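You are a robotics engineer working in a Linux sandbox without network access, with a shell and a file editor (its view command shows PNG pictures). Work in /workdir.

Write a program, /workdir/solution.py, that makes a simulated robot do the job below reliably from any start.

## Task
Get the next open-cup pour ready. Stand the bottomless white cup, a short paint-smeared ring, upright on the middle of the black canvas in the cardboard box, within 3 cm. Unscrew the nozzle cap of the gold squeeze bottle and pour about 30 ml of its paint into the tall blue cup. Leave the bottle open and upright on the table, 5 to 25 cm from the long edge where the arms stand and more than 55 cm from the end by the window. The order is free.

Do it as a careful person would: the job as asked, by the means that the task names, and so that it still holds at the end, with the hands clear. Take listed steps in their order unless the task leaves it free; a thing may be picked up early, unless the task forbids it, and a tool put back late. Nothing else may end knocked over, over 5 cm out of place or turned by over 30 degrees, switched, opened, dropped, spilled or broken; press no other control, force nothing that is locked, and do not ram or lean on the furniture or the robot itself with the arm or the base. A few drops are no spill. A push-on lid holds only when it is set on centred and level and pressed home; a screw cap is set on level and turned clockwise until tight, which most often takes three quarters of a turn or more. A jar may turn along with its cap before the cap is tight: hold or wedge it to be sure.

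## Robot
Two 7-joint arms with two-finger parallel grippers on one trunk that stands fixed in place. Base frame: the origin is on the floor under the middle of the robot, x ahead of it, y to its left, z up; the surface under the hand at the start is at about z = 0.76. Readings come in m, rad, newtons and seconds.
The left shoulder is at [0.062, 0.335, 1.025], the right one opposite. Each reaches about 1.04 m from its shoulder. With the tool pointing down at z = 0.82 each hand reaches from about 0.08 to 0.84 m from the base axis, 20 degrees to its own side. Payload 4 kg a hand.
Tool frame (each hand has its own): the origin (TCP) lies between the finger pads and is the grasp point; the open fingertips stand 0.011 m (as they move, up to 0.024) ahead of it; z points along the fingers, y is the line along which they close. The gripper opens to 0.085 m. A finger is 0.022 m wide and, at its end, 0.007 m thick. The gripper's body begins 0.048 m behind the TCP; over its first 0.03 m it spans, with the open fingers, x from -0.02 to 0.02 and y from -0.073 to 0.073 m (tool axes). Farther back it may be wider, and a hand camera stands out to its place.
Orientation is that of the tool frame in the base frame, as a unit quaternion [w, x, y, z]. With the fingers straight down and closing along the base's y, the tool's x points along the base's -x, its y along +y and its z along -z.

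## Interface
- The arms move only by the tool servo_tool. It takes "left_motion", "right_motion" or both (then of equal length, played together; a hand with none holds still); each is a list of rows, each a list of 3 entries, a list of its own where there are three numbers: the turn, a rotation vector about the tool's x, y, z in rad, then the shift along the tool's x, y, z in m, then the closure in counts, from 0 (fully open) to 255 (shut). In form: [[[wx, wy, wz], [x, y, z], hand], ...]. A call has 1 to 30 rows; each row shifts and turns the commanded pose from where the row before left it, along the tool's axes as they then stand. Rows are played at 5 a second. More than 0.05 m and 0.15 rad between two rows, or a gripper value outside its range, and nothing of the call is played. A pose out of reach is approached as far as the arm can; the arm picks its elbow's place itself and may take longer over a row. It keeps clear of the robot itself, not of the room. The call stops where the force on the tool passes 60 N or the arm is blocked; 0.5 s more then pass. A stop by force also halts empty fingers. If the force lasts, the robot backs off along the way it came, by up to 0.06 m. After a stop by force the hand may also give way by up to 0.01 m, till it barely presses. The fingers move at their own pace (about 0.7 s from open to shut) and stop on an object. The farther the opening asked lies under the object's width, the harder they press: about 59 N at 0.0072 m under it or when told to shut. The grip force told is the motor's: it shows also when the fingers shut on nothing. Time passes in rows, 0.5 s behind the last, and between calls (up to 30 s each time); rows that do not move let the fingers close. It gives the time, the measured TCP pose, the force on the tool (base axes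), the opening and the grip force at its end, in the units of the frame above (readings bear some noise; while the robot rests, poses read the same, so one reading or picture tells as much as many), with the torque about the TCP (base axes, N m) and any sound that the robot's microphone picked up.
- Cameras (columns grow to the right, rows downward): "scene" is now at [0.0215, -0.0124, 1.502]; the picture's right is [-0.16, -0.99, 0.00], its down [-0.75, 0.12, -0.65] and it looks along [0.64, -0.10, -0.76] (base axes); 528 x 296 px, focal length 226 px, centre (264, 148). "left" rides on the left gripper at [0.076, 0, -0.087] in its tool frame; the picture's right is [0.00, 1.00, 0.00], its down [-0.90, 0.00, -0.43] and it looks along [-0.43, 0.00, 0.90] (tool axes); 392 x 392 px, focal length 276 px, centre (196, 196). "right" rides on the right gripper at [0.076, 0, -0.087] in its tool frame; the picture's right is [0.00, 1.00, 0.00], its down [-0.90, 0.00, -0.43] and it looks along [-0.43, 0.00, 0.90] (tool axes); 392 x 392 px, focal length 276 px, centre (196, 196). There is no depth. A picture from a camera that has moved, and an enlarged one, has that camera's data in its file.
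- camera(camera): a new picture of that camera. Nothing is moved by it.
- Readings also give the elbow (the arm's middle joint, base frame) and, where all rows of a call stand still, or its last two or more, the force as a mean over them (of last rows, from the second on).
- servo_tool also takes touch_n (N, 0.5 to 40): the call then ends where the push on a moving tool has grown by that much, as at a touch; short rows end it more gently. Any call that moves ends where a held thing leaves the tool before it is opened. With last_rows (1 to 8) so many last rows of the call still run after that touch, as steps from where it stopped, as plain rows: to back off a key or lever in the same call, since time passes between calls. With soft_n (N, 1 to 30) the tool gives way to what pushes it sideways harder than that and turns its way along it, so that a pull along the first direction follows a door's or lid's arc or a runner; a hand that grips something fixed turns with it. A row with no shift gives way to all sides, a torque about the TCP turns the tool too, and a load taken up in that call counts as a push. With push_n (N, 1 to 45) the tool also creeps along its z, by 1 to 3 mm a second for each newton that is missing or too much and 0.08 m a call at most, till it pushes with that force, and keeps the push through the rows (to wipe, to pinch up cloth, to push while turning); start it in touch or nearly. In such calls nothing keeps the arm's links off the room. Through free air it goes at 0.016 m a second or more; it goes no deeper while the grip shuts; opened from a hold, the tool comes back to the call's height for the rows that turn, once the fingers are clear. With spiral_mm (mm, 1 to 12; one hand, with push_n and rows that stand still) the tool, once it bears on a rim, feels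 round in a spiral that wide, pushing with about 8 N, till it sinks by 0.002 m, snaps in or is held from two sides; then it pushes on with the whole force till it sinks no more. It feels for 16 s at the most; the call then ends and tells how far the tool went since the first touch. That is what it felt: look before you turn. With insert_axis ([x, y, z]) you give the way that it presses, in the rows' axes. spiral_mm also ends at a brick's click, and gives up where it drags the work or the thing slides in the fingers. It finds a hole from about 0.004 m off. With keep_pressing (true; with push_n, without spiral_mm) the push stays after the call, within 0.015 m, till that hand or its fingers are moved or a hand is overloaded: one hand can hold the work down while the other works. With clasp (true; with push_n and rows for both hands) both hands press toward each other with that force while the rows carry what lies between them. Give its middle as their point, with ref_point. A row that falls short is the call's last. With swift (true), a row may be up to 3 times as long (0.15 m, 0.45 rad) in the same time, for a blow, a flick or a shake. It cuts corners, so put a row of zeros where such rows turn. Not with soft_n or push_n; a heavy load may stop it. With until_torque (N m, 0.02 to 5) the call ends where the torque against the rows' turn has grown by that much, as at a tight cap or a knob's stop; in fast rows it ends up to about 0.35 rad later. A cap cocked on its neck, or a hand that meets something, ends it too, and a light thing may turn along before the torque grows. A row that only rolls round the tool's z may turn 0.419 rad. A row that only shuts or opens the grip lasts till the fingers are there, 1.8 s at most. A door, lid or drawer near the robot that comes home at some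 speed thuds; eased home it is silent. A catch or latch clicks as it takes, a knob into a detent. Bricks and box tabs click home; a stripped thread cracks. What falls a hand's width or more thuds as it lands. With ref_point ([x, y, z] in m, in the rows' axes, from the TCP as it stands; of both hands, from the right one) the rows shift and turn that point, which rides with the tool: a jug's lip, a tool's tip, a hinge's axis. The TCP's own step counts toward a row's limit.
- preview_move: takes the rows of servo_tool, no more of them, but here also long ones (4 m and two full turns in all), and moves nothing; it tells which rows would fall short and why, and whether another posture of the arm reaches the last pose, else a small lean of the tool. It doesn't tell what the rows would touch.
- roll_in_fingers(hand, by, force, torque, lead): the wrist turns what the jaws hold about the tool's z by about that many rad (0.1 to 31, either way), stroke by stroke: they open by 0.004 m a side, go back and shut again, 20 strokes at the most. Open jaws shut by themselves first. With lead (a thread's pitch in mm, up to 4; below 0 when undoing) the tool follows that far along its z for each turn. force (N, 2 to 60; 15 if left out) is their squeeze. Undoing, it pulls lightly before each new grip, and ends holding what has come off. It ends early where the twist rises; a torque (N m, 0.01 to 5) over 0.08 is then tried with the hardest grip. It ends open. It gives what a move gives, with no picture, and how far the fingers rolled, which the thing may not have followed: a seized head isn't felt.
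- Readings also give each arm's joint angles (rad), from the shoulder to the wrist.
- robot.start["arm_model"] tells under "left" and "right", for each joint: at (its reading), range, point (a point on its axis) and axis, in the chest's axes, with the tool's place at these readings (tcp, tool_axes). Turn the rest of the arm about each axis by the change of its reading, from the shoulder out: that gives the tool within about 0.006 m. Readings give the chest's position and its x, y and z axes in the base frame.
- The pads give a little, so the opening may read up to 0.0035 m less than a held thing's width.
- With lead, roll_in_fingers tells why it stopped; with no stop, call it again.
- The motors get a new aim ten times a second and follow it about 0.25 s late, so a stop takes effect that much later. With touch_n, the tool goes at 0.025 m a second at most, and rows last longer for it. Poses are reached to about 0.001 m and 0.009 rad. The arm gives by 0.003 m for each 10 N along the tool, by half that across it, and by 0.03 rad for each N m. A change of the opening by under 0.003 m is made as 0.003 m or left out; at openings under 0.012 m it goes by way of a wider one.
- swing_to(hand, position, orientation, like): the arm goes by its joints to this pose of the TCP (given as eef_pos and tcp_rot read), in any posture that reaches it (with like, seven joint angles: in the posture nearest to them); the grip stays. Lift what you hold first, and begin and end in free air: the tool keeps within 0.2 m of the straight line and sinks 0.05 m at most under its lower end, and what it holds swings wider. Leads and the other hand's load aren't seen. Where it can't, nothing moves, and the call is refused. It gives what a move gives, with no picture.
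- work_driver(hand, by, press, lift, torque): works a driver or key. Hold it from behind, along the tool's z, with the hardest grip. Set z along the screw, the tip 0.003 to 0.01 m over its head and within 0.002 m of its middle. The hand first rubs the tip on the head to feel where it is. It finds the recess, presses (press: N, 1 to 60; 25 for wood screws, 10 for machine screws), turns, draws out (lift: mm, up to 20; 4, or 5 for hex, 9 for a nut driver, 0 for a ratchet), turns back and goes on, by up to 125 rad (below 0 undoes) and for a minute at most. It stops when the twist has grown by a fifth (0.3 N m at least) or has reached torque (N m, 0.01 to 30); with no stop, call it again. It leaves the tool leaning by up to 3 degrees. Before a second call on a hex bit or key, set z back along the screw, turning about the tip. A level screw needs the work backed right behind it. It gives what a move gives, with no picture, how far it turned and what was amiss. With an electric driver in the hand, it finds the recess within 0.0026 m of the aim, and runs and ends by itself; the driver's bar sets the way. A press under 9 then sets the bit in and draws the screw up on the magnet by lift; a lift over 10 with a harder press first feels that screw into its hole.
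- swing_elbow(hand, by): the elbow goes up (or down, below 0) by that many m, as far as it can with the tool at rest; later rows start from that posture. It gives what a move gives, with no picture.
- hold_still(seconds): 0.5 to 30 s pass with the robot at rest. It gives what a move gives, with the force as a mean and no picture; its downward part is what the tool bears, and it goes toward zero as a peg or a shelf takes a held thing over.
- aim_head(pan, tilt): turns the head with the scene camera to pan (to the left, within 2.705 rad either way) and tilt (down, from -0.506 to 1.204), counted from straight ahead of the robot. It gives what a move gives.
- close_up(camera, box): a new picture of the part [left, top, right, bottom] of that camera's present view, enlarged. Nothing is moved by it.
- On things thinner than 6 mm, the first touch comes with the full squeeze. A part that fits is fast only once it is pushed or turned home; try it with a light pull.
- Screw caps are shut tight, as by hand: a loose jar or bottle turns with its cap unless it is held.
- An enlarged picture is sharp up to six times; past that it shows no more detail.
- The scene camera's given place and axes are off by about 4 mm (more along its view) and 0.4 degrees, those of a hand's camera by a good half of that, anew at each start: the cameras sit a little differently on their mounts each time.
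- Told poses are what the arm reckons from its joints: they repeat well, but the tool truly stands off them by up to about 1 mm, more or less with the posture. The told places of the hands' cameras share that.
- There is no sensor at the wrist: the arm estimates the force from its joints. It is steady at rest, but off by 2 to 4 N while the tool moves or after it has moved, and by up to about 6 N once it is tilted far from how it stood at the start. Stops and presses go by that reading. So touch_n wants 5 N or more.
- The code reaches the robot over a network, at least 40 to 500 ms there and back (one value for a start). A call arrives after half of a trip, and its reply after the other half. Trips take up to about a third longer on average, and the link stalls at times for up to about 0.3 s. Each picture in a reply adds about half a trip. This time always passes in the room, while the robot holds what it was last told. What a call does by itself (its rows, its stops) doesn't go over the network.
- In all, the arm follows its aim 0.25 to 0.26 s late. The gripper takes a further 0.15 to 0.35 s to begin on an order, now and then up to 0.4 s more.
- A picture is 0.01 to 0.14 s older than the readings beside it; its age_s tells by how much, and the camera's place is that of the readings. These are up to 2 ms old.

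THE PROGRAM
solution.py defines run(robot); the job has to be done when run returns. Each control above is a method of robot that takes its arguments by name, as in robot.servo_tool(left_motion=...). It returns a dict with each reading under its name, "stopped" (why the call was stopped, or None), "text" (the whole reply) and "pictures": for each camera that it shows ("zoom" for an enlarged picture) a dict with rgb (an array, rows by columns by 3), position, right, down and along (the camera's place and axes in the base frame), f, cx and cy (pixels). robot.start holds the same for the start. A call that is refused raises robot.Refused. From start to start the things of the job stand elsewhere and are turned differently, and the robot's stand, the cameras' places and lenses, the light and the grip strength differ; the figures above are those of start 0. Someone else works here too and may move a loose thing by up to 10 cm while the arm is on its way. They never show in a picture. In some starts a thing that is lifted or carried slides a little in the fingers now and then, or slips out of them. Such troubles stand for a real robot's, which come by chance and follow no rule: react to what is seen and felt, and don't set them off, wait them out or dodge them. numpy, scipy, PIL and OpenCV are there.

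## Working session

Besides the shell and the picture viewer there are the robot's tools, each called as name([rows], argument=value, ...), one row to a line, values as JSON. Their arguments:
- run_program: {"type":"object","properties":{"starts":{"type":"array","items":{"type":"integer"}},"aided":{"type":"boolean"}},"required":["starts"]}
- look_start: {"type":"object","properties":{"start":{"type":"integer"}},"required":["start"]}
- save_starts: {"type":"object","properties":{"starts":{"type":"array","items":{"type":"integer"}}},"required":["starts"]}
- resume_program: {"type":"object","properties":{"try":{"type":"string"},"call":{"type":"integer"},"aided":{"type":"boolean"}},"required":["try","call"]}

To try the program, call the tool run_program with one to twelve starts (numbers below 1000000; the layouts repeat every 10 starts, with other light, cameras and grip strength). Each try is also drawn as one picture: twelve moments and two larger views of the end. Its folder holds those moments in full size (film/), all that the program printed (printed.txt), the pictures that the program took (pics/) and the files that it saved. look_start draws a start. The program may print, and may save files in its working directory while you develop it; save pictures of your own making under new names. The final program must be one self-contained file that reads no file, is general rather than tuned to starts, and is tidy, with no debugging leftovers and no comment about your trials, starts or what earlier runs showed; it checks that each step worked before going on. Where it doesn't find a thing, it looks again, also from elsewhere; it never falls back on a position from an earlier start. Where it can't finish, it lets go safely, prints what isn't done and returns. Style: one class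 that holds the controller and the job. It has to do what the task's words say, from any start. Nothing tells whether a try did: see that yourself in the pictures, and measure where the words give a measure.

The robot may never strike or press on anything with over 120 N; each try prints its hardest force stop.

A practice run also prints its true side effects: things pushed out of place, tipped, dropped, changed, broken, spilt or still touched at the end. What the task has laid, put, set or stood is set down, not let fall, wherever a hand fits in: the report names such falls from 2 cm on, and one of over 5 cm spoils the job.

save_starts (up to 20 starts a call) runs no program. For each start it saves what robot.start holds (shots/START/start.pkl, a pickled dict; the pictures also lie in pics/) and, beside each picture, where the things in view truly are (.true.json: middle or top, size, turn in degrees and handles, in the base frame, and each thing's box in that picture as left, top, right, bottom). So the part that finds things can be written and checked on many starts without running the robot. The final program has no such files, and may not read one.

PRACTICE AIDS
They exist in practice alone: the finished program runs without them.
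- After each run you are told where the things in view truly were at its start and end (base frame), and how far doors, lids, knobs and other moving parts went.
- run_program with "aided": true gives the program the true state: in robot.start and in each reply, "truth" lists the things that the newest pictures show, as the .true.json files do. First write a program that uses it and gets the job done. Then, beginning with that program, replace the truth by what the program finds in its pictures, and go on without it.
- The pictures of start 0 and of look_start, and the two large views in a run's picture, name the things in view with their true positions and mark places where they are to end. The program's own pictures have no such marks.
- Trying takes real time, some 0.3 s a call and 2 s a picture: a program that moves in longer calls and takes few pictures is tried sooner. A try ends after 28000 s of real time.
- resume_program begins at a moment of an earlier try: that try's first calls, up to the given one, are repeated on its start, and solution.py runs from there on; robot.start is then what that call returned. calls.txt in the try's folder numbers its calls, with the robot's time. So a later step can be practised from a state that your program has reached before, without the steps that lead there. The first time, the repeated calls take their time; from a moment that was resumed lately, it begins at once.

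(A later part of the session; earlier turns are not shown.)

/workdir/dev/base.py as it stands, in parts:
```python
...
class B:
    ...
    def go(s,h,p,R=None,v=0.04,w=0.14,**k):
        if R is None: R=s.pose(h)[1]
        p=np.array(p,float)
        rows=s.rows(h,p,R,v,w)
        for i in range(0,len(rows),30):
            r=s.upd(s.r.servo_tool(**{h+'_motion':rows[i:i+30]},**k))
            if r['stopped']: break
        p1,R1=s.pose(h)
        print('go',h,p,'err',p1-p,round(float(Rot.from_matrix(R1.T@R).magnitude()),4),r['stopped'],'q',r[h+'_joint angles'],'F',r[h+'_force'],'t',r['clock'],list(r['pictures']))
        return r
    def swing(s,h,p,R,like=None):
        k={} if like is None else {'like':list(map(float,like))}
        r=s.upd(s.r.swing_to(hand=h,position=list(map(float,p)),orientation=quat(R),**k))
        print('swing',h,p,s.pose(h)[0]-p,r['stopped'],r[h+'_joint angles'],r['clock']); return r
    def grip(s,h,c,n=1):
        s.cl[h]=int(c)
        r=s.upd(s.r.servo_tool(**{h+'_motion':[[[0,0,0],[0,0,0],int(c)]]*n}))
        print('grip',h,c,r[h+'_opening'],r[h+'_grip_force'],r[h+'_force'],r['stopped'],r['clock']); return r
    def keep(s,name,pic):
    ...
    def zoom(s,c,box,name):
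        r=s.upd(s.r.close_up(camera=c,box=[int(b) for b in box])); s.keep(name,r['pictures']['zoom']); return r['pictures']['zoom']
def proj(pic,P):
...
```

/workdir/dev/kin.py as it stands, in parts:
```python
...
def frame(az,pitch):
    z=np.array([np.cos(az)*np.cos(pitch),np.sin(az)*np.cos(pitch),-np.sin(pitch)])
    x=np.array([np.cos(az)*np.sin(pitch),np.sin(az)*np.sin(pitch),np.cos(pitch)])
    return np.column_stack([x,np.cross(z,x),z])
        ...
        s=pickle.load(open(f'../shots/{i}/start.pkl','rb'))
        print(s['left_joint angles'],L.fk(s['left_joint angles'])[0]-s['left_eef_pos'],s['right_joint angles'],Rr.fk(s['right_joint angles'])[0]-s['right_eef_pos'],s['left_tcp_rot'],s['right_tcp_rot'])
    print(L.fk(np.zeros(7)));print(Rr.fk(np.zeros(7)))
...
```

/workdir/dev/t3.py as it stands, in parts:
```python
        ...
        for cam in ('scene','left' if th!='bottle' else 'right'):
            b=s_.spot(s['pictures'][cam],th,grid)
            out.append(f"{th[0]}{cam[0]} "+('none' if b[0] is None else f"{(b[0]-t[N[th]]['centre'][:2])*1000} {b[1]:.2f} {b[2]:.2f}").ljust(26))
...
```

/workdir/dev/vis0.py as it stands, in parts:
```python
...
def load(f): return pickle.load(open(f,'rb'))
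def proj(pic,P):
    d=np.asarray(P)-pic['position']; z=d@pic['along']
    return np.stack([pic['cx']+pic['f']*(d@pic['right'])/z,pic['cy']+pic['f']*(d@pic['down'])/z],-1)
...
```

```bash
cd /workdir/dev; cat > main.py <<'E'
"""Prepares an open-cup pour: ring on the canvas, 30 ml of gold paint in the blue cup."""
import math

import cv2
import numpy as np
from scipy.ndimage import gaussian_filter1d, map_coordinates, maximum_filter
from scipy.optimize import least_squares
from scipy.spatial.transform import Rotation

UP = np.array([0.0, 0.0, 1.0])

# The things, in m. A profile lists (height, radius) from the foot up.
TABLE = 0.76
CANVAS_TOP, CANVAS_SIDE, CANVAS_DEPTH = 0.849, 0.305, 0.044
BOX_TOP = 1.0
RING = ((0.0, 0.0329), (0.039, 0.0288))
CUP = ((0.0, 0.0305), (0.11, 0.0446))
CUP_INSIDE = ((0.001, 0.0295), (0.11, 0.0435))
BOTTLE = ((0.002, 0.0255), (0.114, 0.026), (0.135, 0.017))
NECK = ((0.145, 0.0158), (0.158, 0.0158))
BULK = {"ring": (0.034, 0.04), "cup": (0.045, 0.11), "bottle": (0.027, 0.192), "cap": (0.019, 0.047)}
CAP_WIDTH, CAP_FOOT, MOUTH_RADIUS = 0.037, 0.145, 0.0145

# Height of the TCP over a thing's foot when it is gripped.
RING_GRIP, BOTTLE_GRIP, CAP_GRIP = 0.025, 0.075, 0.0235
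DOSE_ML = 30.0

# The robot.
SIDE = {"left": 1, "right": -1}
SHOULDER = {"left": np.array([0.06, 0.332, 1.025]), "right": np.array([0.06, -0.332, 1.025])}
UPPER_ARM, FOREARM, HAND = 0.421, 0.314, 0.309
JOINT_LIMITS = np.array([3.05, 2.2, 3.05, 2.53, 3.05, 2.04, 3.05])
CAMERA = np.array([0.076, 0.0, -0.087])
OPEN = 0.0852
POSTS = (((0.0, 0.0), 0.06, 1.6), ((0.06, 0.33), 0.055, 1.08), ((0.06, -0.33), 0.055, 1.08))


class PourSetup:
    """The controller and the job. A pose is (position, axes); a failed step raises RuntimeError."""

    def __init__(self, robot):
        self.robot = robot
        self.state = robot.start
        self.closure = {"left": 0, "right": 0}
        self.held = {"left": None, "right": None}
        self.parked = {"left": False, "right": False}
        self.places = {}
        self.edge = self.edge_slope = self.edge_span = self.wall = self.canvas = None
        self.cap_off = False
        self.poured = 0.0

    # ---------------------------------------------------------------- moving

    def call(self, control, **arguments):
        try:
            reply = getattr(self.robot, control)(**arguments)
        except self.robot.Refused as refusal:
            raise RuntimeError(f"{control} was refused: {refusal}") from refusal
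        if reply.get("left_eef_pos") is not None:
            self.state = reply
        return reply

    def pose(self, hand):
        w, x, y, z = self.state[hand + "_tcp_rot"]
        return np.array(self.state[hand + "_eef_pos"]), Rotation.from_quat([x, y, z, w]).as_matrix()

    @staticmethod
    def axes(heading, pitch=0.0, roll=0.0):
        """Tool axes for fingers that point along a heading and pitch down, camera on top (degrees)."""
        level = np.array([[0, 0, 1], [0, -1, 0], [1, 0, 0]])
        return (Rotation.from_euler("ZY", [heading, pitch], degrees=True).as_matrix() @ level
                @ Rotation.from_euler("z", roll, degrees=True).as_matrix())

    @staticmethod
    def between(start, end, step, turn):
        """Evenly spaced poses that lead from one pose to another."""
        twist = Rotation.from_matrix(start[1].T @ end[1]).as_rotvec()
        count = max(1, math.ceil(np.linalg.norm(end[0] - start[0]) / step), math.ceil(np.linalg.norm(twist) / turn))
        return [(start[0] + (end[0] - start[0]) * k / count,
                 start[1] @ Rotation.from_rotvec(twist * k / count).as_matrix()) for k in range(1, count + 1)]

    def play(self, hand, poses, step=0.035, turn=0.12, **options):
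        """Moves through the poses; returns why the move was stopped, or None."""
        rows, now = [], self.pose(hand)
        for goal in poses:
            for position, axes in self.between(now, goal, step, turn):
                twist = Rotation.from_matrix(now[1].T @ axes).as_rotvec()
                rows.append([twist.tolist(), (now[1].T @ (position - now[0])).tolist(), self.closure[hand]])
                now = position, axes
        self.parked[hand] = False
        for first in range(0, len(rows), 30):
            stopped = self.call("servo_tool", **{hand + "_motion": rows[first:first + 30]}, **options)["stopped"]
            if stopped:
                return stopped
        return None

    def move(self, hand, *poses, step=0.035, turn=0.12):
        """Moves through the poses and checks that the hand has arrived with what it holds."""
        stopped = self.play(hand, poses, step, turn)
        self.check_hold(hand)
        if self.miss(hand, poses[-1]) > 0.005 and not stopped:
            self.raise_elbow(hand, 0.0)
            stopped = self.play(hand, poses[-1:], step, turn)
        if self.miss(hand, poses[-1]) > 0.008:
            raise RuntimeError(f"the {hand} hand did not get where it should ({stopped or 'it fell short'})")

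    def miss(self, hand, goal):
        position, axes = self.pose(hand)
        return max(np.linalg.norm(position - goal[0]), 0.15 * Rotation.from_matrix(axes.T @ goal[1]).magnitude())

    def raised(self, hand, height):
        position, axes = self.pose(hand)
        return np.r_[position[:2], max(height, position[2])], axes

    def swing(self, hand, goal):
        """Goes to a pose by the joints, into the posture with the elbow up."""
        joints = self.posture(hand, goal)[0]
        x, y, z, w = Rotation.from_matrix(goal[1]).as_quat().tolist()
        self.parked[hand] = False
        stopped = self.call("swing_to", hand=hand, position=goal[0].tolist(), orientation=[w, x, y, z],
                            like=np.clip(joints, -JOINT_LIMITS, JOINT_LIMITS).tolist())["stopped"]
        self.check_hold(hand)
        if self.miss(hand, goal) > 0.01:
            raise RuntimeError(f"the {hand} arm did not finish its swing ({stopped})")

    def raise_elbow(self, hand, slack=0.03):
        sag = self.posture(hand, self.pose(hand))[1][2] - self.state[hand + "_elbow"][2]
        if sag > slack + 0.005:
            self.call("swing_elbow", hand=hand, by=float(sag))

    def grip(self, hand, opening):
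        """Drives the fingers to an opening and returns the one that they reach."""
        self.closure[hand] = int(np.clip(round((OPEN - opening) / OPEN * 255), 0, 255))
        self.call("servo_tool", **{hand + "_motion": [[[0, 0, 0], [0, 0, 0], self.closure[hand]]]})
        return self.state[hand + "_opening"]

    def take(self, hand, thing, width, squeeze):
        """Shuts the fingers on a thing and checks that they have stopped on it."""
        opening = self.grip(hand, width - squeeze)
        if abs(opening - width) > 0.006 or self.state[hand + "_grip_force"] < 5:
            self.grip(hand, OPEN)
            raise RuntimeError(f"the fingers missed the {thing}")
        self.held[hand] = thing, opening
        self.places.pop(thing, None)

    def check_hold(self, hand):
        if self.held[hand]:
            thing, opening = self.held[hand]
            if self.state[hand + "_opening"] < opening - 0.005 or self.state[hand + "_grip_force"] < 3:
                self.held[hand] = None
                raise RuntimeError(f"the {thing} slipped out of the fingers")

    def set_down(self, hand, goal, margin=0.015):
        """Lowers what the hand holds toward the pose until it is felt to stand."""
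        position, axes = goal
        self.move(hand, (position + margin * UP, axes), step=0.02)
        for _ in range(3):
            before = self.state[hand + "_force"][2]
            touched = self.play(hand, [(position - 0.006 * UP, axes)], step=0.003, touch_n=6)
            self.check_hold(hand)
            height = self.pose(hand)[0][2] - position[2]
            if height < 0.003 or (touched and self.state[hand + "_force"][2] > before + 4):
                return height
        raise RuntimeError(f"the {self.held[hand][0]} did not come to stand")

    def release(self, hand, opening=OPEN):
        thing, self.held[hand] = self.held[hand][0], None
        self.places[thing] = self.pose(hand)[0][:2]
        self.grip(hand, opening)

    def park(self, hand):
        """Lifts an empty hand and takes it to its own side, out of the head camera's way."""
        if self.parked[hand]:
            return
        position, axes = self.pose(hand)
        high = np.r_[position[:2], max(1.12, position[2])]
        wrist = high - HAND * axes[:, 2] - SHOULDER[hand]
        spare = math.sqrt(0.69 ** 2 - wrist[2] ** 2) / np.linalg.norm(wrist[:2])
        high[:2] -= wrist[:2] * max(0.0, 1 - spare)
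        self.move(hand, (high, axes))
        if hand == "left":
            self.swing(hand, (np.array([0.38, 0.46, 1.15]), self.axes(-70, 35)))
        else:
            self.swing(hand, (np.array([0.42, -0.48, 1.15]), self.axes(70)))
        if self.closure[hand]:
            self.grip(hand, OPEN)
        self.parked[hand] = True

    # -------------------------------------------------------------- planning

    @staticmethod
    def posture(hand, pose):
        """Joint angles and elbow for a pose with the elbow up, and how far the wrist is from the shoulder."""
        position, axes = pose
        arm = position - HAND * axes[:, 2] - SHOULDER[hand]
        reach = np.linalg.norm(arm)
        span = np.clip(reach, 0.15, UPPER_ARM + FOREARM - 1e-4)
        swivel = math.atan2(arm[1], arm[0])
        bend = math.acos((span ** 2 - UPPER_ARM ** 2 - FOREARM ** 2) / (2 * UPPER_ARM * FOREARM))
        lift = math.acos(arm[2] / reach) - math.atan2(FOREARM * math.sin(bend), UPPER_ARM + FOREARM * math.cos(bend))
        wrist = Rotation.from_euler("ZY", [swivel, lift + bend]).as_matrix().T @ axes @ np.diag([-1, -1, 1])
        flex = math.acos(np.clip(wrist[2, 2], -1, 1))
        rolls = np.array([math.atan2(wrist[1, 2], wrist[0, 2]), math.atan2(wrist[2, 1], -wrist[2, 0])])
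        if hand == "right" or (axes[2, 2] > -0.95 and abs(rolls[1]) > math.pi / 2):
            flex, rolls = -flex, rolls - np.copysign(math.pi, rolls)
        joints = np.array([-SIDE[hand] * swivel, lift, 0, bend, SIDE[hand] * rolls[0], flex, SIDE[hand] * rolls[1]])
        elbow = SHOULDER[hand] + Rotation.from_euler("ZY", [swivel, lift]).apply(UPPER_ARM * UP)
        return joints, elbow, reach

    def body(self, hand, pose, load=None):
        """Spheres (x, y, z, radius) that cover the hand, the forearm and a bottle in the fingers."""
        half = {"bottle": 0.026, "cap": 0.03}.get(load, OPEN / 2)
        parts = [(0, 0, -0.085, 0.04), (0, 0, -0.13, 0.04), (0, 0, -0.19, 0.046), (0, 0, -0.25, 0.047),
                 (*CAMERA, 0.022)]
        for sign in (1, -1):
            parts += [(0, sign * (half + 0.004), 0.006, 0.013), (0, sign * (half + 0.011), -0.022, 0.014),
                      (0, sign * (half + 0.014), -0.055, 0.02), (0.065, sign * 0.025, -0.155, 0.028)]
        if load == "bottle":
            parts += [(-0.058, 0, 0, 0.03), (-0.02, 0, 0, 0.027), (0.03, 0, 0, 0.027), (0.07, 0, 0, 0.02)]
        parts = np.array(parts, float)
        parts[:, :3] = pose[0] + parts[:, :3] @ pose[1].T
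        forearm = np.linspace(pose[0] - HAND * pose[1][:, 2], self.posture(hand, pose)[1], 5)
        return np.vstack([parts, np.column_stack([forearm, np.full(5, 0.05)])])

    def depth(self, points):
        """Distance from the table's front edge."""
        points = np.asarray(points)
        return (points[..., 0] - self.edge - self.edge_slope * points[..., 1]) / math.hypot(1, self.edge_slope)

    def on_table(self, depth, y):
        return np.stack(np.broadcast_arrays(self.edge + self.edge_slope * y + depth, y), -1)

    def room(self, hand, poses, load=None, skip=(), other=None):
        """The least margin, in m, that the poses leave to obstacles and to the arm's limits."""
        margin = 1.0
        for pose in poses:
            joints, _, reach = self.posture(hand, pose)
            margin = min(margin, 0.15 * (JOINT_LIMITS - np.abs(joints)).min() - 0.01, 1.5 * (0.728 - reach))
            if margin < 0:
                return margin
        spheres = np.vstack([self.body(hand, pose, load) for pose in poses])
        centres, radii = spheres[:, :3], spheres[:, 3]
        posts = [(xy, BULK[name][0], TABLE + BULK[name][1]) for name, xy in self.places.items() if name not in skip]
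        gaps = [(np.linalg.norm(centres[:, :2] - xy, axis=1) - radius, top) for xy, radius, top in [*posts, *POSTS]]
        for aside, top in gaps + [(self.wall - self.depth(centres), BOX_TOP)]:
            margin = min(margin, (np.hypot(aside.clip(0), (centres[:, 2] - top).clip(0)) - radii).min())
        if other is not None:
            apart = np.linalg.norm(centres[:, None] - other[:, :3], axis=2) - radii[:, None] - other[:, 3]
            margin = min(margin, apart.min())
        return margin

    @staticmethod
    def choose(options, what, enough=0.04):
        """The best of (margin, cost, choice): margin counts up to a comfortable one, less its cost."""
        options = [option for option in options if option[0] > 0.003]
        if not options:
            raise RuntimeError(f"there is no room to {what}")
        return max(options, key=lambda option: min(option[0], enough) - option[1])[2]

    # ---------------------------------------------------------------- seeing

    def look(self, camera):
        return self.call("camera", camera=camera)["pictures"][camera]

    def zoom(self, camera, view, points):
        """An enlarged picture of the part of a camera's view that holds the points."""
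        size = np.array(view["rgb"].shape[1::-1])
        pixels = self.project(view, points)
        low, high = pixels.min(0), pixels.max(0)
        extent = size * np.clip(((high - low) / size).max(), 1 / 6, 1)
        corner = np.clip((low + high - extent) / 2, 0, size - extent)
        return self.call("close_up", camera=camera, box=[int(v) for v in (*corner, *(corner + extent))])["pictures"]["zoom"]

    @staticmethod
    def project(picture, points):
        rays = np.asarray(points) - picture["position"]
        scale = picture["f"] / np.maximum(rays @ picture["along"], 0.01)
        return np.stack([picture["cx"] + scale * (rays @ picture["right"]),
                         picture["cy"] + scale * (rays @ picture["down"])], -1)

    @staticmethod
    def sample(image, pixels):
        return map_coordinates(image, [pixels[..., 1] - 0.5, pixels[..., 0] - 0.5], order=1, cval=np.nan)

    @staticmethod
    def blueness(picture):
        rgb = cv2.GaussianBlur(picture["rgb"].astype(np.float32), (0, 0), 0.7)
        return (rgb[..., 2] - rgb[..., 0]) / (rgb[..., 2] + rgb[..., 0] + 30)

    @staticmethod
    def brightness(picture, channel):
        return np.log(cv2.GaussianBlur(picture["rgb"][..., channel].astype(np.float32), (0, 0), 0.7) + 20)

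    @staticmethod
    def lifted(xy, z):
        xy = np.asarray(xy, float)
        return np.concatenate([xy, np.full(xy.shape[:-1] + (1,), z)], -1)

    def circle(self, xy, z, radius, count=48):
        angles = np.linspace(0, 2 * np.pi, count, endpoint=False)
        return self.lifted(np.asarray(xy)[:2] + radius * np.column_stack([np.cos(angles), np.sin(angles)]), z)

    def solid(self, xy, profile, foot=TABLE):
        return np.vstack([self.circle(xy, foot + height, radius) for height, radius in profile])

    def outline(self, picture, points):
        pixels = self.project(picture, points)
        return pixels[cv2.convexHull(pixels.astype(np.float32), returnPoints=False)[:, 0]]

    @staticmethod
    def outside(polygons, pixels):
        """How far pixels lie outside the overlap of convex polygons, and the outward normals there."""
        corners = np.vstack(polygons)
        sides = np.vstack([np.roll(polygon, -1, 0) - polygon for polygon in polygons])
        normals = sides[:, ::-1] * [1, -1] / (np.linalg.norm(sides, axis=1, keepdims=True) + 1e-9)
        distances = pixels @ normals.T - (corners * normals).sum(1)
        return distances.max(1), normals[distances.argmax(1)]

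    def border(self, polygons, count=80):
        """Points along the border of the overlap of convex polygons, with their outward normals."""
        points = []
        for polygon in polygons:
            loop = np.vstack([polygon, polygon[:1]])
            run = np.r_[0, np.cumsum(np.linalg.norm(np.diff(loop, axis=0), axis=1))]
            stations = (np.arange(count) + 0.5) * run[-1] / count
            points.append(np.column_stack([np.interp(stations, run, loop[:, k]) for k in (0, 1)]))
        points = np.vstack(points)
        distances, normals = self.outside(polygons, points)
        return points[distances < 0.05], normals[distances < 0.05]

    def fit(self, image, model, guess, reach, contrast, hidden=None):
        """Fits a model's outline to where the image falls off outward, searching `reach` pixels to each side.

        Returns the model's values and the share of the visible outline that lies on such an edge.
        """
        values, share = np.array(guess, float), 0.0
        for span in np.maximum(3.0, reach / np.array([1, 2, 3])):
            points, normals = self.border(model(values))
            run = np.linspace(-span, span, 4 * int(span) + 1)
            profiles = self.sample(image, points[:, None] + run[:, None] * normals[:, None])
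            seen = ~np.isnan(profiles).any(1)
            if hidden is not None:
                seen &= ~hidden(points)
            if seen.sum() < max(12, 0.35 * len(points)):
                return values, 0.0
            falls = -6.3 * gaussian_filter1d(profiles[seen], 2.5, axis=1, order=1, mode="nearest")
            edges = (points[seen] + run[falls.argmax(1), None] * normals[seen])[falls.max(1) > contrast]
            if len(edges) < 10:
                return values, 0.0
            result = least_squares(lambda v: self.outside(model(v), edges)[0], values, loss="cauchy",
                                   f_scale=max(0.7, span / 8), x_scale=0.001, max_nfev=15)
            values, share = result.x, np.sum(np.abs(result.fun) < max(1.0, reach / 8)) / seen.sum()
        return values, share

    def spot(self, picture, thing, grid, foot=TABLE):
        """Where on the grid of places the ring, the cup or the bottle stands in the picture, or None."""
        def around(offsets):
            return self.sample(image, self.project(picture, self.lifted(grid, 0)[:, :, None] + offsets))

        def model(xy):
            if thing == "ring":  # the shaded floor that shows through both of its ends
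                return [self.outline(picture, self.circle(xy, foot + height, radius)) for height, radius in RING]
            return [self.outline(picture, self.solid(xy, profile, foot))]

        if thing == "ring":
            image, contrast, needed = -self.brightness(picture, 2), 0.12, 0.65
            wall = np.min([around(self.circle((0, 0), foot + height, np.interp(height, *zip(*RING)), 12))
                           for height in (0.01, 0.025, 0.039)], 0)
            score = around(self.circle((0, 0), foot + 0.02, 0.007, 6)).mean(-1) - np.sort(wall)[..., -4:].mean(-1)
        else:
            profile, colour = (CUP, 0.15) if thing == "cup" else (BOTTLE, -0.5)
            image, contrast, needed = np.sign(colour) * self.blueness(picture), 0.06, 0.5
            surface = [(height, 0.92 * np.interp(height, *zip(*profile))) for height in (0.003, 0.04, 0.075, 0.11)]
            score = np.nan_to_num(around(self.solid((0, 0), surface, foot)[::5]) / abs(colour), nan=0.4)
            score = score.clip(0, 1).mean(-1) - 0.3
        score = np.nan_to_num(score, nan=-1)
        peaks = np.argwhere((score == maximum_filter(score, 9)) & (score > 0.15))
        fits = [(None, needed)]
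        for row, column in sorted(peaks, key=lambda peak: -score[tuple(peak)])[:4]:
            distance = np.linalg.norm(self.lifted(grid[row, column], foot + 0.03) - picture["position"])
            fits.append(self.fit(image, model, grid[row, column], 0.012 * picture["f"] / distance, contrast))
        self.last_share = [round(float(f[1]), 2) for f in fits[1:]]
        return max(fits, key=lambda found: found[1])[0]

    @staticmethod
    def near(xy, reach=0.13):
        steps = np.arange(-reach, reach + 0.001, 0.005)
        return np.asarray(xy)[:2] + np.stack(np.meshgrid(steps, steps), -1)

    def strip(self):
        """Places on the free strip of table in front of the box."""
        return self.on_table(np.arange(0.01, self.wall + 0.02, 0.005)[:, None],
                             np.arange(-0.75, self.edge_span[1] + 0.03, 0.005)[None])

    def find_table(self, picture):
        """Finds the table's front edge, how far it runs, and the box's front wall."""
        bright, warm = self.brightness(picture, 1), -self.blueness(picture)
        xs, ys = np.arange(0.1, 0.5, 0.004)[:, None], np.arange(-1.4, 0.8, 0.01)

        def along(image, x):
            return self.sample(image, self.project(picture, self.lifted(np.stack(np.broadcast_arrays(x, ys), -1), TABLE)))

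        best = (0, None)
        for slope in np.arange(-0.12, 0.121, 0.01):
            floor, rim, inner = (along(bright, xs + slope * ys + offset) for offset in (-0.016, 0.008, 0.13))
            steps = np.where(np.abs(inner - rim) < 0.2, np.nan_to_num(rim - floor).clip(0, 0.6), 0)
            row = steps.sum(1).argmax()
            if steps[row].sum() > best[0]:
                best = steps[row].sum(), (xs[row, 0], slope, steps[row] > 0.15)
        if best[1] is None or best[1][2].sum() < 50:
            return False
        edge, slope, seen = best[1]
        seen = ys[np.convolve(seen, np.ones(5), "same") >= 5]
        depths = np.arange(0.15, 0.6, 0.004)[:, None]
        table, card = (along(warm, edge + slope * ys + depths + offset) for offset in (-0.012, 0.012))
        rises = np.nan_to_num(card - table).clip(0, 0.2)
        row = rises.sum(1).argmax()
        if len(seen) < 30 or (rises[row] > 0.08).sum() < 25:
            return False
        self.edge, self.edge_slope, self.edge_span = edge, slope, (seen.min(), seen.max())
        self.wall = depths[row, 0] - 0.025  # its top leans outward
        return True

    def survey(self, thing):
        """Finds a thing on the table with the head camera, or else with a hand's camera from above."""
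        for pan in (0.0, 0.4, -0.4):
            self.aim_head(pan)
            view = self.look("scene")
            xy = self.spot(view, thing, self.strip())
            if xy is not None:
                closer = self.zoom("scene", view, self.solid(xy, ((0, 0.09), (BULK[thing][1], 0.09))))
                xy = self.spot(closer, thing, self.near(xy, 0.03))
            if xy is not None:
                self.places[thing] = xy
                return xy
        raise RuntimeError(f"the {thing} was not found")

    def aim_head(self, pan, tilt=0.92):
        if np.abs(np.array(self.state["head pan, tilt"]) - [pan, tilt]).max() > 0.03:
            self.call("aim_head", pan=pan, tilt=tilt)

    def glance(self, *things):
        """Updates the places of things that the head camera sees; returns how far any has moved."""
        view, moved = self.look("scene"), 0.0
        for thing in things:
            xy = self.spot(view, thing, self.near(self.places[thing]) if thing in self.places else self.strip())
            if xy is not None:
                moved = max(moved, np.linalg.norm(xy - self.places.get(thing, xy)))
                self.places[thing] = xy
        return moved

    def find_canvas(self, picture, grid):
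        return None

    def track(self, hand, thing, foot=TABLE):
        """Finds a thing again with a hand's camera; fails if it is gone or has been moved."""
        xy = self.spot(self.look(hand), thing, self.near(self.places[thing], 0.04), foot)
        if xy is None or np.linalg.norm(xy - self.places[thing]) > 0.03:
            raise RuntimeError(f"the {thing} is no longer where it was")
        self.places[thing] = xy
        return xy

    # -------------------------------------------------------------- the ring

    def over_canvas(self, pitch, back, height):
        """The left hand's pose this far short of the canvas's middle, pointing away from its shoulder."""
        away = self.canvas[:2] - SHOULDER["left"][:2]
        away /= np.linalg.norm(away)
        return self.lifted(self.canvas[:2] - back * away, height), self.axes(math.degrees(math.atan2(away[1], away[0])), pitch)

    def ring_pitch(self):
        """The steepest pitch of the hand at which the arm still reaches the canvas's middle."""
        for pitch in range(42, 25, -1):
            if self.posture("left", self.over_canvas(pitch, -0.005, CANVAS_TOP + RING_GRIP + 0.02))[2] < 0.722:
                return pitch
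        raise RuntimeError("the canvas is out of reach")

    def pick_ring(self, pitch):
        def poses(xy, heading):
            axes = self.axes(heading, pitch)
            grasp = self.lifted(xy, TABLE + RING_GRIP)
            far, close = grasp - 0.13 * axes[:, 2], grasp - 0.075 * axes[:, 2]
            return [(position, axes) for position in (self.lifted(far[:2], 1.1), far + 0.1 * UP, far, close, grasp,
                                                      grasp + 0.08 * UP, grasp + 0.16 * UP, self.lifted(xy, 1.12))]

        self.glance("cup", "bottle")
        xy = self.survey("ring")
        heading = self.choose([(self.room("left", poses(xy, heading), skip=["ring"]), abs(heading + 50) * 5e-5, heading)
                               for heading in range(-170, 180, 10)], "take the ring")
        self.swing("left", poses(xy, heading)[0])
        self.move("left", poses(xy, heading)[2])
        self.move("left", poses(self.track("left", "ring"), heading)[3])
        path = poses(self.track("left", "ring"), heading)
        self.move("left", path[3])
        if self.play("left", [path[4]], step=0.01, touch_n=10):
            self.move("left", path[3])
            raise RuntimeError("the hand met something on its way to the ring")
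        self.take("left", "ring", 0.063, 0.004)
        self.move("left", path[5], step=0.02)
        self.look("left")
        self.move("left", path[7])

    def place_ring(self):
        self.park("right")
        self.park("left")
        view = self.look("scene")
        self.canvas = self.find_canvas(self.zoom("scene", view, self.circle(self.on_table(self.wall + 0.33, 0.0), CANVAS_TOP, 0.36)), None)
        pitch = self.ring_pitch()
        self.pick_ring(pitch)
        self.swing("left", self.over_canvas(pitch, 0.3, 1.12))
        self.find_canvas(self.look("left"), None)
        self.move("left", self.over_canvas(pitch, 0.2, 1.06), self.over_canvas(pitch, 0.1, 0.99))
        self.find_canvas(self.look("left"), None)
        self.raise_elbow("left", 0.01)
        self.move("left", self.over_canvas(pitch, 0.02, 0.92))
        self.set_down("left", self.over_canvas(pitch, 0, CANVAS_TOP + RING_GRIP))
        self.release("left")
        self.move("left", self.over_canvas(pitch, 0.05, 0.92), step=0.015)
        self.move("left", self.over_canvas(pitch, 0.12, 1.0))
        self.look("left")
        self.move("left", self.over_canvas(pitch, 0.2, 1.06), self.over_canvas(pitch, 0.3, 1.12))
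        self.look("left")
        self.places.pop("ring")

    # ------------------------------------------------------------ the bottle

    def beside(self, xy, heading, back=0.0, lift=0.0):
        """The right hand's pose for a bottle that stands at xy, or this far back and up from it."""
        axes = self.axes(heading)
        return self.lifted(xy, TABLE + BOTTLE_GRIP + lift) - back * axes[:, 2], axes

    def grip_bottle(self):
        self.park("left")
        self.park("right")
        self.glance("cup")
        xy = self.survey("bottle")

        def poses(heading):
            return [self.beside(xy, heading, back, lift) for back, lift in ((0.15, 0.25), (0.15, 0.1), (0.15, 0), (0.08, 0), (0, 0))]

        heading = self.choose([(self.room("right", poses(heading), skip=["bottle"]), abs(heading - 90) * 1e-4, heading)
                               for heading in range(0, 170, 10)], "take the bottle")
        self.move("right", poses(heading)[0])
        self.raise_elbow("right")
        self.move("right", self.beside(xy, heading, 0.15, 0.03))
        for back in (0.11, 0.07):
            self.move("right", self.beside(self.track("right", "bottle"), heading, back), step=0.02)
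        xy = self.track("right", "bottle")
        self.move("right", self.beside(xy, heading, 0.06), self.beside(xy, heading), step=0.012)
        self.take("right", "bottle", 0.0515, 0.009)
        self.look("right")

    def heading(self, hand):
        pointing = self.pose(hand)[1][:, 2]
        return math.degrees(math.atan2(pointing[1], pointing[0]))

    def stand_bottle(self, xy, heading):
        """Carries the bottle to a place, low where the way is free, and stands it there without letting go."""
        start, start_heading = self.pose("right")[0][:2], self.heading("right")

        def way(lift):
            return self.between(self.beside(start, start_heading, 0, lift), self.beside(xy, heading, 0, lift), 0.05, 0.3)

        lift = 0.02 if self.room("right", way(0.02), "bottle") > 0.02 else 0.135
        self.move("right", self.beside(start, start_heading, 0, lift), step=0.02)
        self.move("right", *way(lift), step=0.025)
        self.raise_elbow("right")
        self.set_down("right", self.beside(xy, heading))

    def over_cap(self, xy, heading, height):
        """The left hand's pose over a place, fingers down and closing along the heading."""
        options = [(self.lifted(xy, height), self.axes(heading + side, 90)) for side in (90, -90)]
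        return min(options, key=lambda pose: abs(self.posture("left", pose)[0][6]))

    def bring_bottle_into_reach(self):
        """Moves the bottle, if need be, to where the left hand gets over its cap."""
        here, heading = self.pose("right")[0][:2], self.heading("right")
        self.glance("cup")
        places = [here] + [self.on_table(depth, y) for depth in np.arange(0.06, 0.23, 0.04) for y in np.arange(-0.32, 0.25, 0.04)]
        options = []
        for xy in places:
            reach = self.posture("left", self.over_cap(xy, 90, TABLE + 0.22))[2]
            if reach < 0.712:
                for turned in ([heading] if xy is here else range(30, 140, 15)):
                    margin = self.room("right", [self.beside(xy, turned, 0, lift) for lift in (0, 0.135)], "bottle")
                    cost = 0.03 * np.linalg.norm(xy - here) + abs(turned - heading) * 3e-5 + 0.01 * (xy is not here)
                    options.append((margin, cost, (xy, turned)))
        xy, turned = self.choose(options, "open the bottle", 0.06)
        if xy is not here:
            self.stand_bottle(xy, turned)

    def unscrew(self):
        xy, heading = self.pose("right")[0][:2], self.heading("right")
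        hover = self.over_cap(xy, heading, TABLE + 0.22)
        self.swing("left", (np.array([0.36, 0.15, 1.08]), hover[1]))
        self.move("left", hover)
        self.look("left")
        self.look("right")
        self.grip("left", 0.06)
        grasp = self.over_cap(xy, heading, TABLE + CAP_FOOT + CAP_GRIP)
        if self.play("left", [grasp], step=0.01, touch_n=10):
            raise RuntimeError("the fingers met the cap from above")
        self.grip("left", CAP_WIDTH - 0.003)
        for _ in range(3):
            reply = self.call("roll_in_fingers", hand="left", by=-12, force=30, torque=1.5, lead=-3)
            self.closure["left"] = 255 if reply["left_opening"] < CAP_WIDTH + 0.002 else 120
            if "come off" in reply["text"]:
                break
        else:
            raise RuntimeError("the cap did not come off")
        self.held["left"] = "cap", self.state["left_opening"]
        self.move("left", self.raised("left", TABLE + 0.215), step=0.01)
        self.look("right")
        self.cap_off = True

    def put_cap_down(self):
        position, axes = self.pose("left")
        self.glance("cup")
        right = self.body("right", self.pose("right"), "bottle")
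        options = []
        for depth in np.arange(0.06, 0.25, 0.04):
            for y in np.arange(-0.2, self.edge_span[1] - 0.08, 0.04):
                xy = self.on_table(depth, y)
                poses = [(self.lifted(xy, TABLE + height), axes) for height in (CAP_GRIP, 0.1, 0.215)]
                options.append((self.room("left", poses, "cap", other=right), 0.03 * np.linalg.norm(xy - position[:2]), poses))
        down, _, over = self.choose(options, "put the cap down", 0.06)
        self.move("left", over)
        self.set_down("left", down)
        self.release("left", 0.06)
        self.move("left", over)

    # -------------------------------------------------------------- the pour

    def tilted(self, heading, sign, tilt):
        """The right hand's pose with the bottle tilted over the cup; at no tilt it waits beside it."""
        axes = self.axes(heading, 0, sign * tilt)
        forward = sign * self.axes(heading)[:, 1]
        tilts = (0, 25, 50, 60, 70, 80, 90)
        short = np.interp(tilt, tilts, (0.105, 0.05, 0.004, 0.004, 0.004, 0.004, 0.004))
        height = np.interp(tilt, tilts, (0.185, 0.145, 0.095, 0.08, 0.06, 0.042, 0.03))
        lip = self.lifted(self.places["cup"], TABLE + CUP[1][0] + height) - short * forward
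        return lip - axes @ (self.mouth + [0, sign * MOUTH_RADIUS, 0]), axes

    def watching(self, bearing, lift=0.0):
        """The left hand's pose with its camera looking down into the cup from a bearing."""
        axes = self.axes(bearing + 180, 55)
        outward = self.axes(bearing)[:, 2]
        return self.lifted(self.places["cup"], TABLE + 0.27 + lift) + 0.08 * outward - axes @ CAMERA, axes

    def plan_pour(self):
        options = []
        for heading in range(30, 155, 10):
            for sign in (1, -1):
                poses = [self.tilted(heading, sign, tilt) for tilt in (0, 25, 50, 70, 90, 115)]
                margin = self.room("right", poses, "bottle", skip=["cup"])
                if margin > 0:
                    right = np.vstack([self.body("right", pose, "bottle") for pose in poses])
                    for bearing in (heading, heading - sign * 30, heading - sign * 60):
                        watch = self.room("left", [self.watching(bearing, lift) for lift in (0, 0.16)], skip=["cup"], other=right)
                        cost = abs(heading - 90) * 5e-5 + abs(bearing - heading) * 3e-5
                        options.append((min(margin, 2 * watch), cost, (heading, sign, bearing)))
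        return self.choose(options, "pour")

    def pour(self):
        self.mouth = np.array([NECK[1][0] - BOTTLE_GRIP, 0, 0])
        self.glance("cup")
        heading, sign, bearing = self.plan_pour()
        self.move("left", self.raised("left", 1.06))
        self.swing("left", self.watching(bearing, 0.16))
        self.move("left", self.watching(bearing))
        self.track("left", "cup")
        self.move("left", self.watching(bearing))
        view = self.look("left")
        self.zoom("left", view, self.solid(self.places["cup"], ((0, 0.035), (0.11, 0.052))))
        waiting = self.tilted(heading, sign, 0)
        self.move("right", self.raised("right", waiting[0][2]), waiting, step=0.025)
        self.raise_elbow("right")
        self.track("left", "cup")
        self.look("right")
        self.move("right", *(self.tilted(heading, sign, tilt) for tilt in (25, 50, 60, 70)))
        self.zoom("left", view, self.solid(self.places["cup"], ((0, 0.035), (0.11, 0.052))))
        self.look("right")
        self.look("scene")
        self.move("right", *(self.tilted(heading, sign, tilt) for tilt in (60, 50, 25, 0)))
        self.park("left")

    def leave_bottle(self):
        self.glance("cup")
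        here, heading = self.pose("right")[0][:2], self.heading("right")
        options = []
        for depth in (0.11, 0.15, 0.19):
            for y in np.arange(max(self.edge_span[0] + 0.6, -0.5), self.edge_span[1] - 0.1, 0.04):
                xy = self.on_table(depth, y)
                for turned in range(30, 140, 15):
                    holding = self.room("right", [self.beside(xy, turned, 0, lift) for lift in (0, 0.135)], "bottle")
                    leaving = self.room("right", [self.beside(xy, turned, back, lift) for back, lift in ((0, 0), (0.08, 0), (0.08, 0.25))])
                    cost = 0.03 * np.linalg.norm(xy - here) + abs(turned - heading) * 3e-5 + 0.1 * abs(depth - 0.15)
                    options.append((min(holding, leaving), cost, (xy, turned)))
        xy, turned = self.choose(options, "leave the bottle")
        self.stand_bottle(xy, turned)
        self.release("right")
        self.move("right", self.beside(xy, turned, 0.08), step=0.015)
        self.track("right", "bottle")
        self.park("right")

    # --------------------------------------------------------------- the job

    def run(self):
        self.park("right")
        self.park("left")
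        self.aim_head(0.0)
        self.find_table(self.look("scene"))
        for steps in ((self.place_ring,), (self.grip_bottle,)):
            for _ in range(3):
                try:
                    for step in steps:
                        step()
                    break
                except RuntimeError as trouble:
                    print("TROUBLE", trouble)
                    self.look("scene"), self.look("left"), self.look("right")
        for step in (self.bring_bottle_into_reach, self.unscrew, self.put_cap_down, self.pour, self.leave_bottle):
            step()


def run(robot):
    PourSetup(robot).run()
E
cat > wrap.py <<'E'


import pickle, traceback, time
np.set_printoptions(precision=4, suppress=True, linewidth=220)
NAMES = {'ring': 'bottomless plastic cup', 'cup': 'blue rinsing cup', 'bottle': 'gold paint bottle', 'cap': 'gold paint bottle nozzle cap', 'canvas': 'wet black canvas'}


class Dev(PourSetup):
    n = 0
    truth = {}
    log = None

    def say(self, *a):
        if self.log is None: Dev.log = open('log.txt', 'w')
        print(*a, file=self.log, flush=True)

    def call(self, control, **k):
        who = [f.name for f in traceback.extract_stack()[:-1] if f.name not in ('call', 'run', 'play', '<module>')][-3:]
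        self.n += 1
        try:
            r = super().call(control, **k)
        except RuntimeError as e:
            self.say(self.n, who, 'REFUSED', e); raise
        for t in r.get('truth') or []:
            self.truth[t['name']] = t
        hand = k.get('hand') or ('left' if 'left_motion' in k else 'right' if 'right_motion' in k else None)
        head = f"{self.n} {self.state['clock']} {'>'.join(who)} {control}"
        if hand:
            s = self.state
            self.say(head, hand, s[hand + '_eef_pos'], 'q', np.round(s[hand + '_joint angles'], 2), 'el', s[hand + '_elbow'][2], 'F', s[hand + '_force'], 'op', s[hand + '_opening'], s[hand + '_grip_force'], (r['stopped'] or '')[:150], r['text'][-110:].replace('\n', '|') if control == 'roll_in_fingers' else '')
        else:
            self.say(head, k)
        for c, p in r.get('pictures', {}).items():
            p = dict(p); p['rgb'] = cv2.imencode('.png', p['rgb'][:, :, ::-1])[1]
            pickle.dump({'pic': p, 'who': who, 'cam': k.get('camera'), 'zoom': c == 'zoom', 's': {a: b for a, b in self.state.items() if a not in ('pictures', 'text')}, 'truth': dict(self.truth)}, open(f'p{self.n:03d}.pkl', 'wb'))
        return r

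    def true(self, thing):
        t = self.truth.get(NAMES[thing]); return None if t is None else np.array(t['centre'])

    def spot(self, picture, thing, grid, *a, **k):
        xy = super().spot(picture, thing, grid, *a, **k); t = self.true(thing)
        self.say('    spot', thing, xy, getattr(self, 'last_share', ''), 'err', None if xy is None or t is None else (xy - t[:2]) * 1000, 'true', t)
        return xy

    def choose(self, options, what, *a):
        c = super().choose(options, what, *a)
        self.say('    choose', what, [(round(o[0], 3), round(o[1], 3)) for o in options if o[2] is c][:1], c if what != 'put the cap down' else c[0][0], 'of', sum(o[0] > 0.003 for o in options))
        return c

    def find_table(self, p):
        r = super().find_table(p); self.say('    table', r, self.edge, self.edge_slope, self.edge_span, self.wall, self.truth.get('table front edge')); return r

    def find_canvas(self, p, g):
        return self.true('canvas')[:2]


def run(robot):
    d = Dev(robot)
    try:
        d.run()
    except Exception:
        d.say(traceback.format_exc()); print(traceback.format_exc()[-600:])
E
cat > t4.py <<'E'
import sys,json,time
from main import *
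from vis0 import load
np.set_printoptions(precision=3,suppress=True,linewidth=200)
class R: pass
N={'ring':'bottomless plastic cup','cup':'blue rinsing cup','bottle':'gold paint bottle'}
for i in range(20):
    r=R(); r.start=load(f'../shots/{i}/start.pkl'); j=PourSetup(r)
    t={x['name']:x for x in json.load(open(f'../shots/{i%10}/pics/000_scene.true.json'))['things']}
    ok=j.find_table(r.start['pictures']['scene'])
    print(i,ok,np.array([j.edge,j.edge_slope,*j.edge_span,j.wall]) if ok else '',round(t['table front edge']['top'][0]-0.125,3))
    if i<10 and ok:
        j.places={k:np.array(t[v]['centre'][:2]) for k,v in N.items()}; j.canvas=np.array(t['wet black canvas']['centre'][:2]); 
        j.places.pop('bottle');j.places.pop('ring'); j.mouth=np.array([0.083,0,0]); t0=time.time()
        print('   ',j.ring_pitch(),j.plan_pour(),time.time()-t0)
from kin import frame
print(np.allclose(frame(0.5,0.3),PourSetup.axes(np.degrees(0.5),np.degrees(0.3))))
print(PourSetup.posture('right',(np.array([0.42,-0.1,0.835]),PourSetup.axes(90))),PourSetup.posture('left',(np.array([0.386,0.329,0.785]),PourSetup.axes(-90,35))))
E
python3 t4.py
```

```text
0 True [ 0.276 -0.    -0.84   0.49   0.289] 0.28
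    42 (110, 1, 110) 0.04127049446105957
1 True [ 0.276  0.01  -0.73   0.38   0.281] 0.28
    42 (120, 1, 120) 0.04589247703552246
2 True [ 0.276 -0.01  -0.76   0.44   0.293] 0.28
    42 (90, -1, 90) 0.04855060577392578
3 True [ 0.28   0.01  -0.69   0.5    0.285] 0.28
    42 (120, 1, 90) 0.046614646911621094
4 True [ 0.32  -0.    -0.7    0.45   0.277] 0.33
    35 (80, -1, 80) 0.04225611686706543
5 True [ 0.22  -0.    -0.76   0.69   0.281] 0.23
    42 (110, 1, 110) 0.03322577476501465
6 True [ 0.228 -0.01  -1.19   0.49   0.289] 0.23
    42 (130, 1, 70) 0.052147865295410156
7 True [ 0.268 -0.    -0.6    0.5    0.293] 0.28
    42 (90, 1, 90) 0.0767357349395752
8 True [ 0.236 -0.    -0.74   0.44   0.273] 0.23
    42 (120, 1, 90) 0.03657722473144531
9 True [ 0.228  0.01  -1.37   0.51   0.285] 0.23Traceback (most recent call last):
  File "/workdir/dev/t4.py", line 15, in <module>
    print('   ',j.ring_pitch(),j.plan_pour(),time.time()-t0)
                               ~~~~~~~~~~~^^
  File "/workdir/dev/main.py", line 662, in plan_pour
    return self.choose(options, "pour")
           ~~~~~~~~~~~^^^^^^^^^^^^^^^^^
  File "/workdir/dev/main.py", line 257, in choose
    raise RuntimeError(f"there is no room to {what}")
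RuntimeError: there is no room to pour
```

```bash
cd /workdir/dev; python3 - <<'E'
s=open('main.py').read()
s=s.replace('''        seen = ys[np.convolve(seen, np.ones(5), "same") >= 5]
''','''        seen = max(np.split(ys[seen], np.flatnonzero(np.diff(ys[seen]) > 0.045) + 1), key=len)
''')
s=s.replace("TABLE + 0.27 + lift) + 0.08 * outward","TABLE + 0.39 + lift) + 0.115 * outward")
s=s.replace("for lift in (0, 0.16)], skip","for lift in (0, 0.07)], skip").replace("self.watching(bearing, 0.16)","self.watching(bearing, 0.07)")
open('main.py','w').write(s)
E
python3 t4.py; cat main.py wrap.py > ../solution.py
```

```text
0 True [ 0.276 -0.    -0.86   0.02   0.289] 0.28
    42 (110, 1, 110) 0.04221820831298828
1 True [ 0.276  0.01  -0.75  -0.2    0.281] 0.28
    42 (120, 1, 120) 0.0466008186340332
2 True [ 0.276 -0.01  -0.78   0.1    0.293] 0.28
    42 (90, -1, 90) 0.059844017028808594
3 True [ 0.28   0.01  -0.71  -0.28   0.285] 0.28
    42 (120, 1, 120) 0.051099538803100586
4 True [ 0.32  -0.     0.03   0.47   0.277] 0.33
    35 (80, -1, 80) 0.047618865966796875
5 True [ 0.22  -0.    -0.78  -0.14   0.281] 0.23
    42 (110, 1, 110) 0.03376007080078125
6 True [ 0.228 -0.01  -0.69  -0.19   0.289] 0.23
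    42 (90, -1, 90) 0.061689138412475586
7 True [ 0.268 -0.    -0.62   0.35   0.293] 0.28
    42 (90, 1, 90) 0.07845473289489746
8 True [ 0.236 -0.    -0.76  -0.25   0.273] 0.23
    42 (120, 1, 120) 0.039255619049072266
9 True [ 0.228  0.01  -0.34   0.53   0.285] 0.23
    42 (90, 1, 90) 0.031987667083740234
10 True [ 0.268 -0.01  -0.76   0.01   0.293] 0.28
11 True [ 0.276  0.01  -0.74  -0.2    0.285] 0.28
12 True [ 0.268  0.01  -0.75   0.1    0.285] 0.28
13 True [ 0.268  0.01  -0.79  -0.28   0.277] 0.28
14 True [ 0.324 -0.    -0.96  -0.39   0.285] 0.33
15 True [ 0.22  -0.01  -0.93  -0.14   0.289] 0.23
16 True [ 0.224  0.01  -0.68  -0.19   0.285] 0.23
17 True [ 0.272  0.01  -0.66   0.34   0.277] 0.28
18 True [0.224 0.01  0.05  0.46  0.289] 0.23
19 True [ 0.224  0.01  -0.32   0.51   0.277] 0.23
True
(array([-0.211,  1.277,  0.   ,  1.976,  1.78 , -1.548,  0.109]), array([ 0.454, -0.416,  1.147]), np.float64(0.4142813053952591)) (array([-0.654,  0.953,  0.   ,  1.971,  2.325, -1.101, -0.193]), array([0.332, 0.541, 1.269]), np.float64(0.4156614428477832))
```

run_program(starts=[21,27], aided=true)

```text
start 21: the program ran to its end; ended at 116 s after 74 calls; force stops 0; side effects: gold bottle is still touched; gold bottle/cap is still touched; rinse cup is still touched; picture: runs/009_start21/film.png
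truly, at the start (base frame, m): bottomless plastic cup middle [0.442, 0.029, 0.779], turned 128.0 degrees; wet black canvas middle [0.917, -0.053, 0.827], turned -48.0 degrees; gold paint bottle middle [0.447, -0.452, 0.839], turned 21.0 degrees; blue rinsing cup middle [0.371, -0.135, 0.815], turned 165.0 degrees; table front edge top [0.405, -0.25, 0.76], turned -90.0 degrees; gold paint bottle nozzle cap middle [0.447, -0.452, 0.928], turned 21.0 degrees
truly, at the end (base frame, m): bottomless plastic cup middle [0.442, 0.029, 0.779], turned 128.0 degrees; wet black canvas middle [0.917, -0.053, 0.827], turned -48.0 degrees; gold paint bottle middle [0.403, -0.16, 0.839], turned 80.0 degrees; blue rinsing cup middle [0.36, -0.105, 0.821], turned 169.0 degrees; table front edge top [0.405, -0.25, 0.76], turned -90.0 degrees; gold paint bottle nozzle cap middle [0.403, -0.16, 0.974], turned 21.0 degrees
TROUBLE the ring was not found
TROUBLE the ring was not found
TROUBLE the ring was not found
Traceback (most recent call last):
  File "solution.py", line 788, in run
    d.run()
    ~~~~~^^
  File "solution.py", line 723, in run
    step()
    ~~~~^^
  File "solution.py", line 626, in put_cap_down
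    down, _, over = self.choose(options, "put the cap down", 0.06)
                    ~~~~~~~~~~~^^^^^^^^^^^^^^^^^^^^^^^^^^^^^^^^^^^
  File "solution.py", line 774, in choose
    c = super().choose(options, what, *a)
  File "solution.py", line 257, in choose
    raise RuntimeError(f"there is no room to {what}")
RuntimeError: there is no room to put the cap down

start 27: the program ran to its end; ended at 178 s after 88 calls; force stops 0; side effects: none; picture: runs/009_start27/film.png
truly, at the start (base frame, m): bottomless plastic cup middle [0.311, 0.228, 0.779], turned 114.0 degrees; wet black canvas middle [0.918, 0.047, 0.827], turned -48.0 degrees; gold paint bottle middle [0.503, 0.001, 0.839], turned 133.0 degrees; blue rinsing cup middle [0.33, 0.336, 0.815], turned 85.0 degrees; table front edge top [0.405, -0.15, 0.76], turned -90.0 degrees; gold paint bottle nozzle cap middle [0.503, 0.001, 0.928], turned 133.0 degrees; black paint bottle nozzle cap middle [0.7, -0.36, 0.978], turned -105.0 degrees; black paint bottle middle [0.7, -0.36, 0.864], turned -105.0 degrees
truly, at the end (base frame, m): bottomless plastic cup middle [0.314, 0.229, 0.779], turned 113.0 degrees; wet black canvas middle [0.918, 0.047, 0.827], turned -48.0 degrees; gold paint bottle middle [0.503, 0.001, 0.839], turned 133.0 degrees; blue rinsing cup middle [0.33, 0.336, 0.815], turned 85.0 degrees; table front edge top [0.405, -0.15, 0.76], turned -90.0 degrees; gold paint bottle nozzle cap middle [0.503, 0.001, 0.928], turned 133.0 degrees; black paint bottle middle [0.7, -0.36, 0.864], turned -105.0 degrees
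TROUBLE swing_to was refused: it found no way there; nothing moved
TROUBLE the fingers missed the ring
TROUBLE the fingers missed the ring
TROUBLE there is no room to take the bottle
TROUBLE there is no room to take the bottle
TROUBLE there is no room to take the bottle
Traceback (most recent call last):
  File "solution.py", line 788, in run
    d.run()
    ~~~~~^^
  File "solution.py", line 723, in run
    step()
    ~~~~^^
  File "solution.py", line 610, in unscrew
    raise RuntimeError("the cap did not come off")
RuntimeError: the cap did not come off
```

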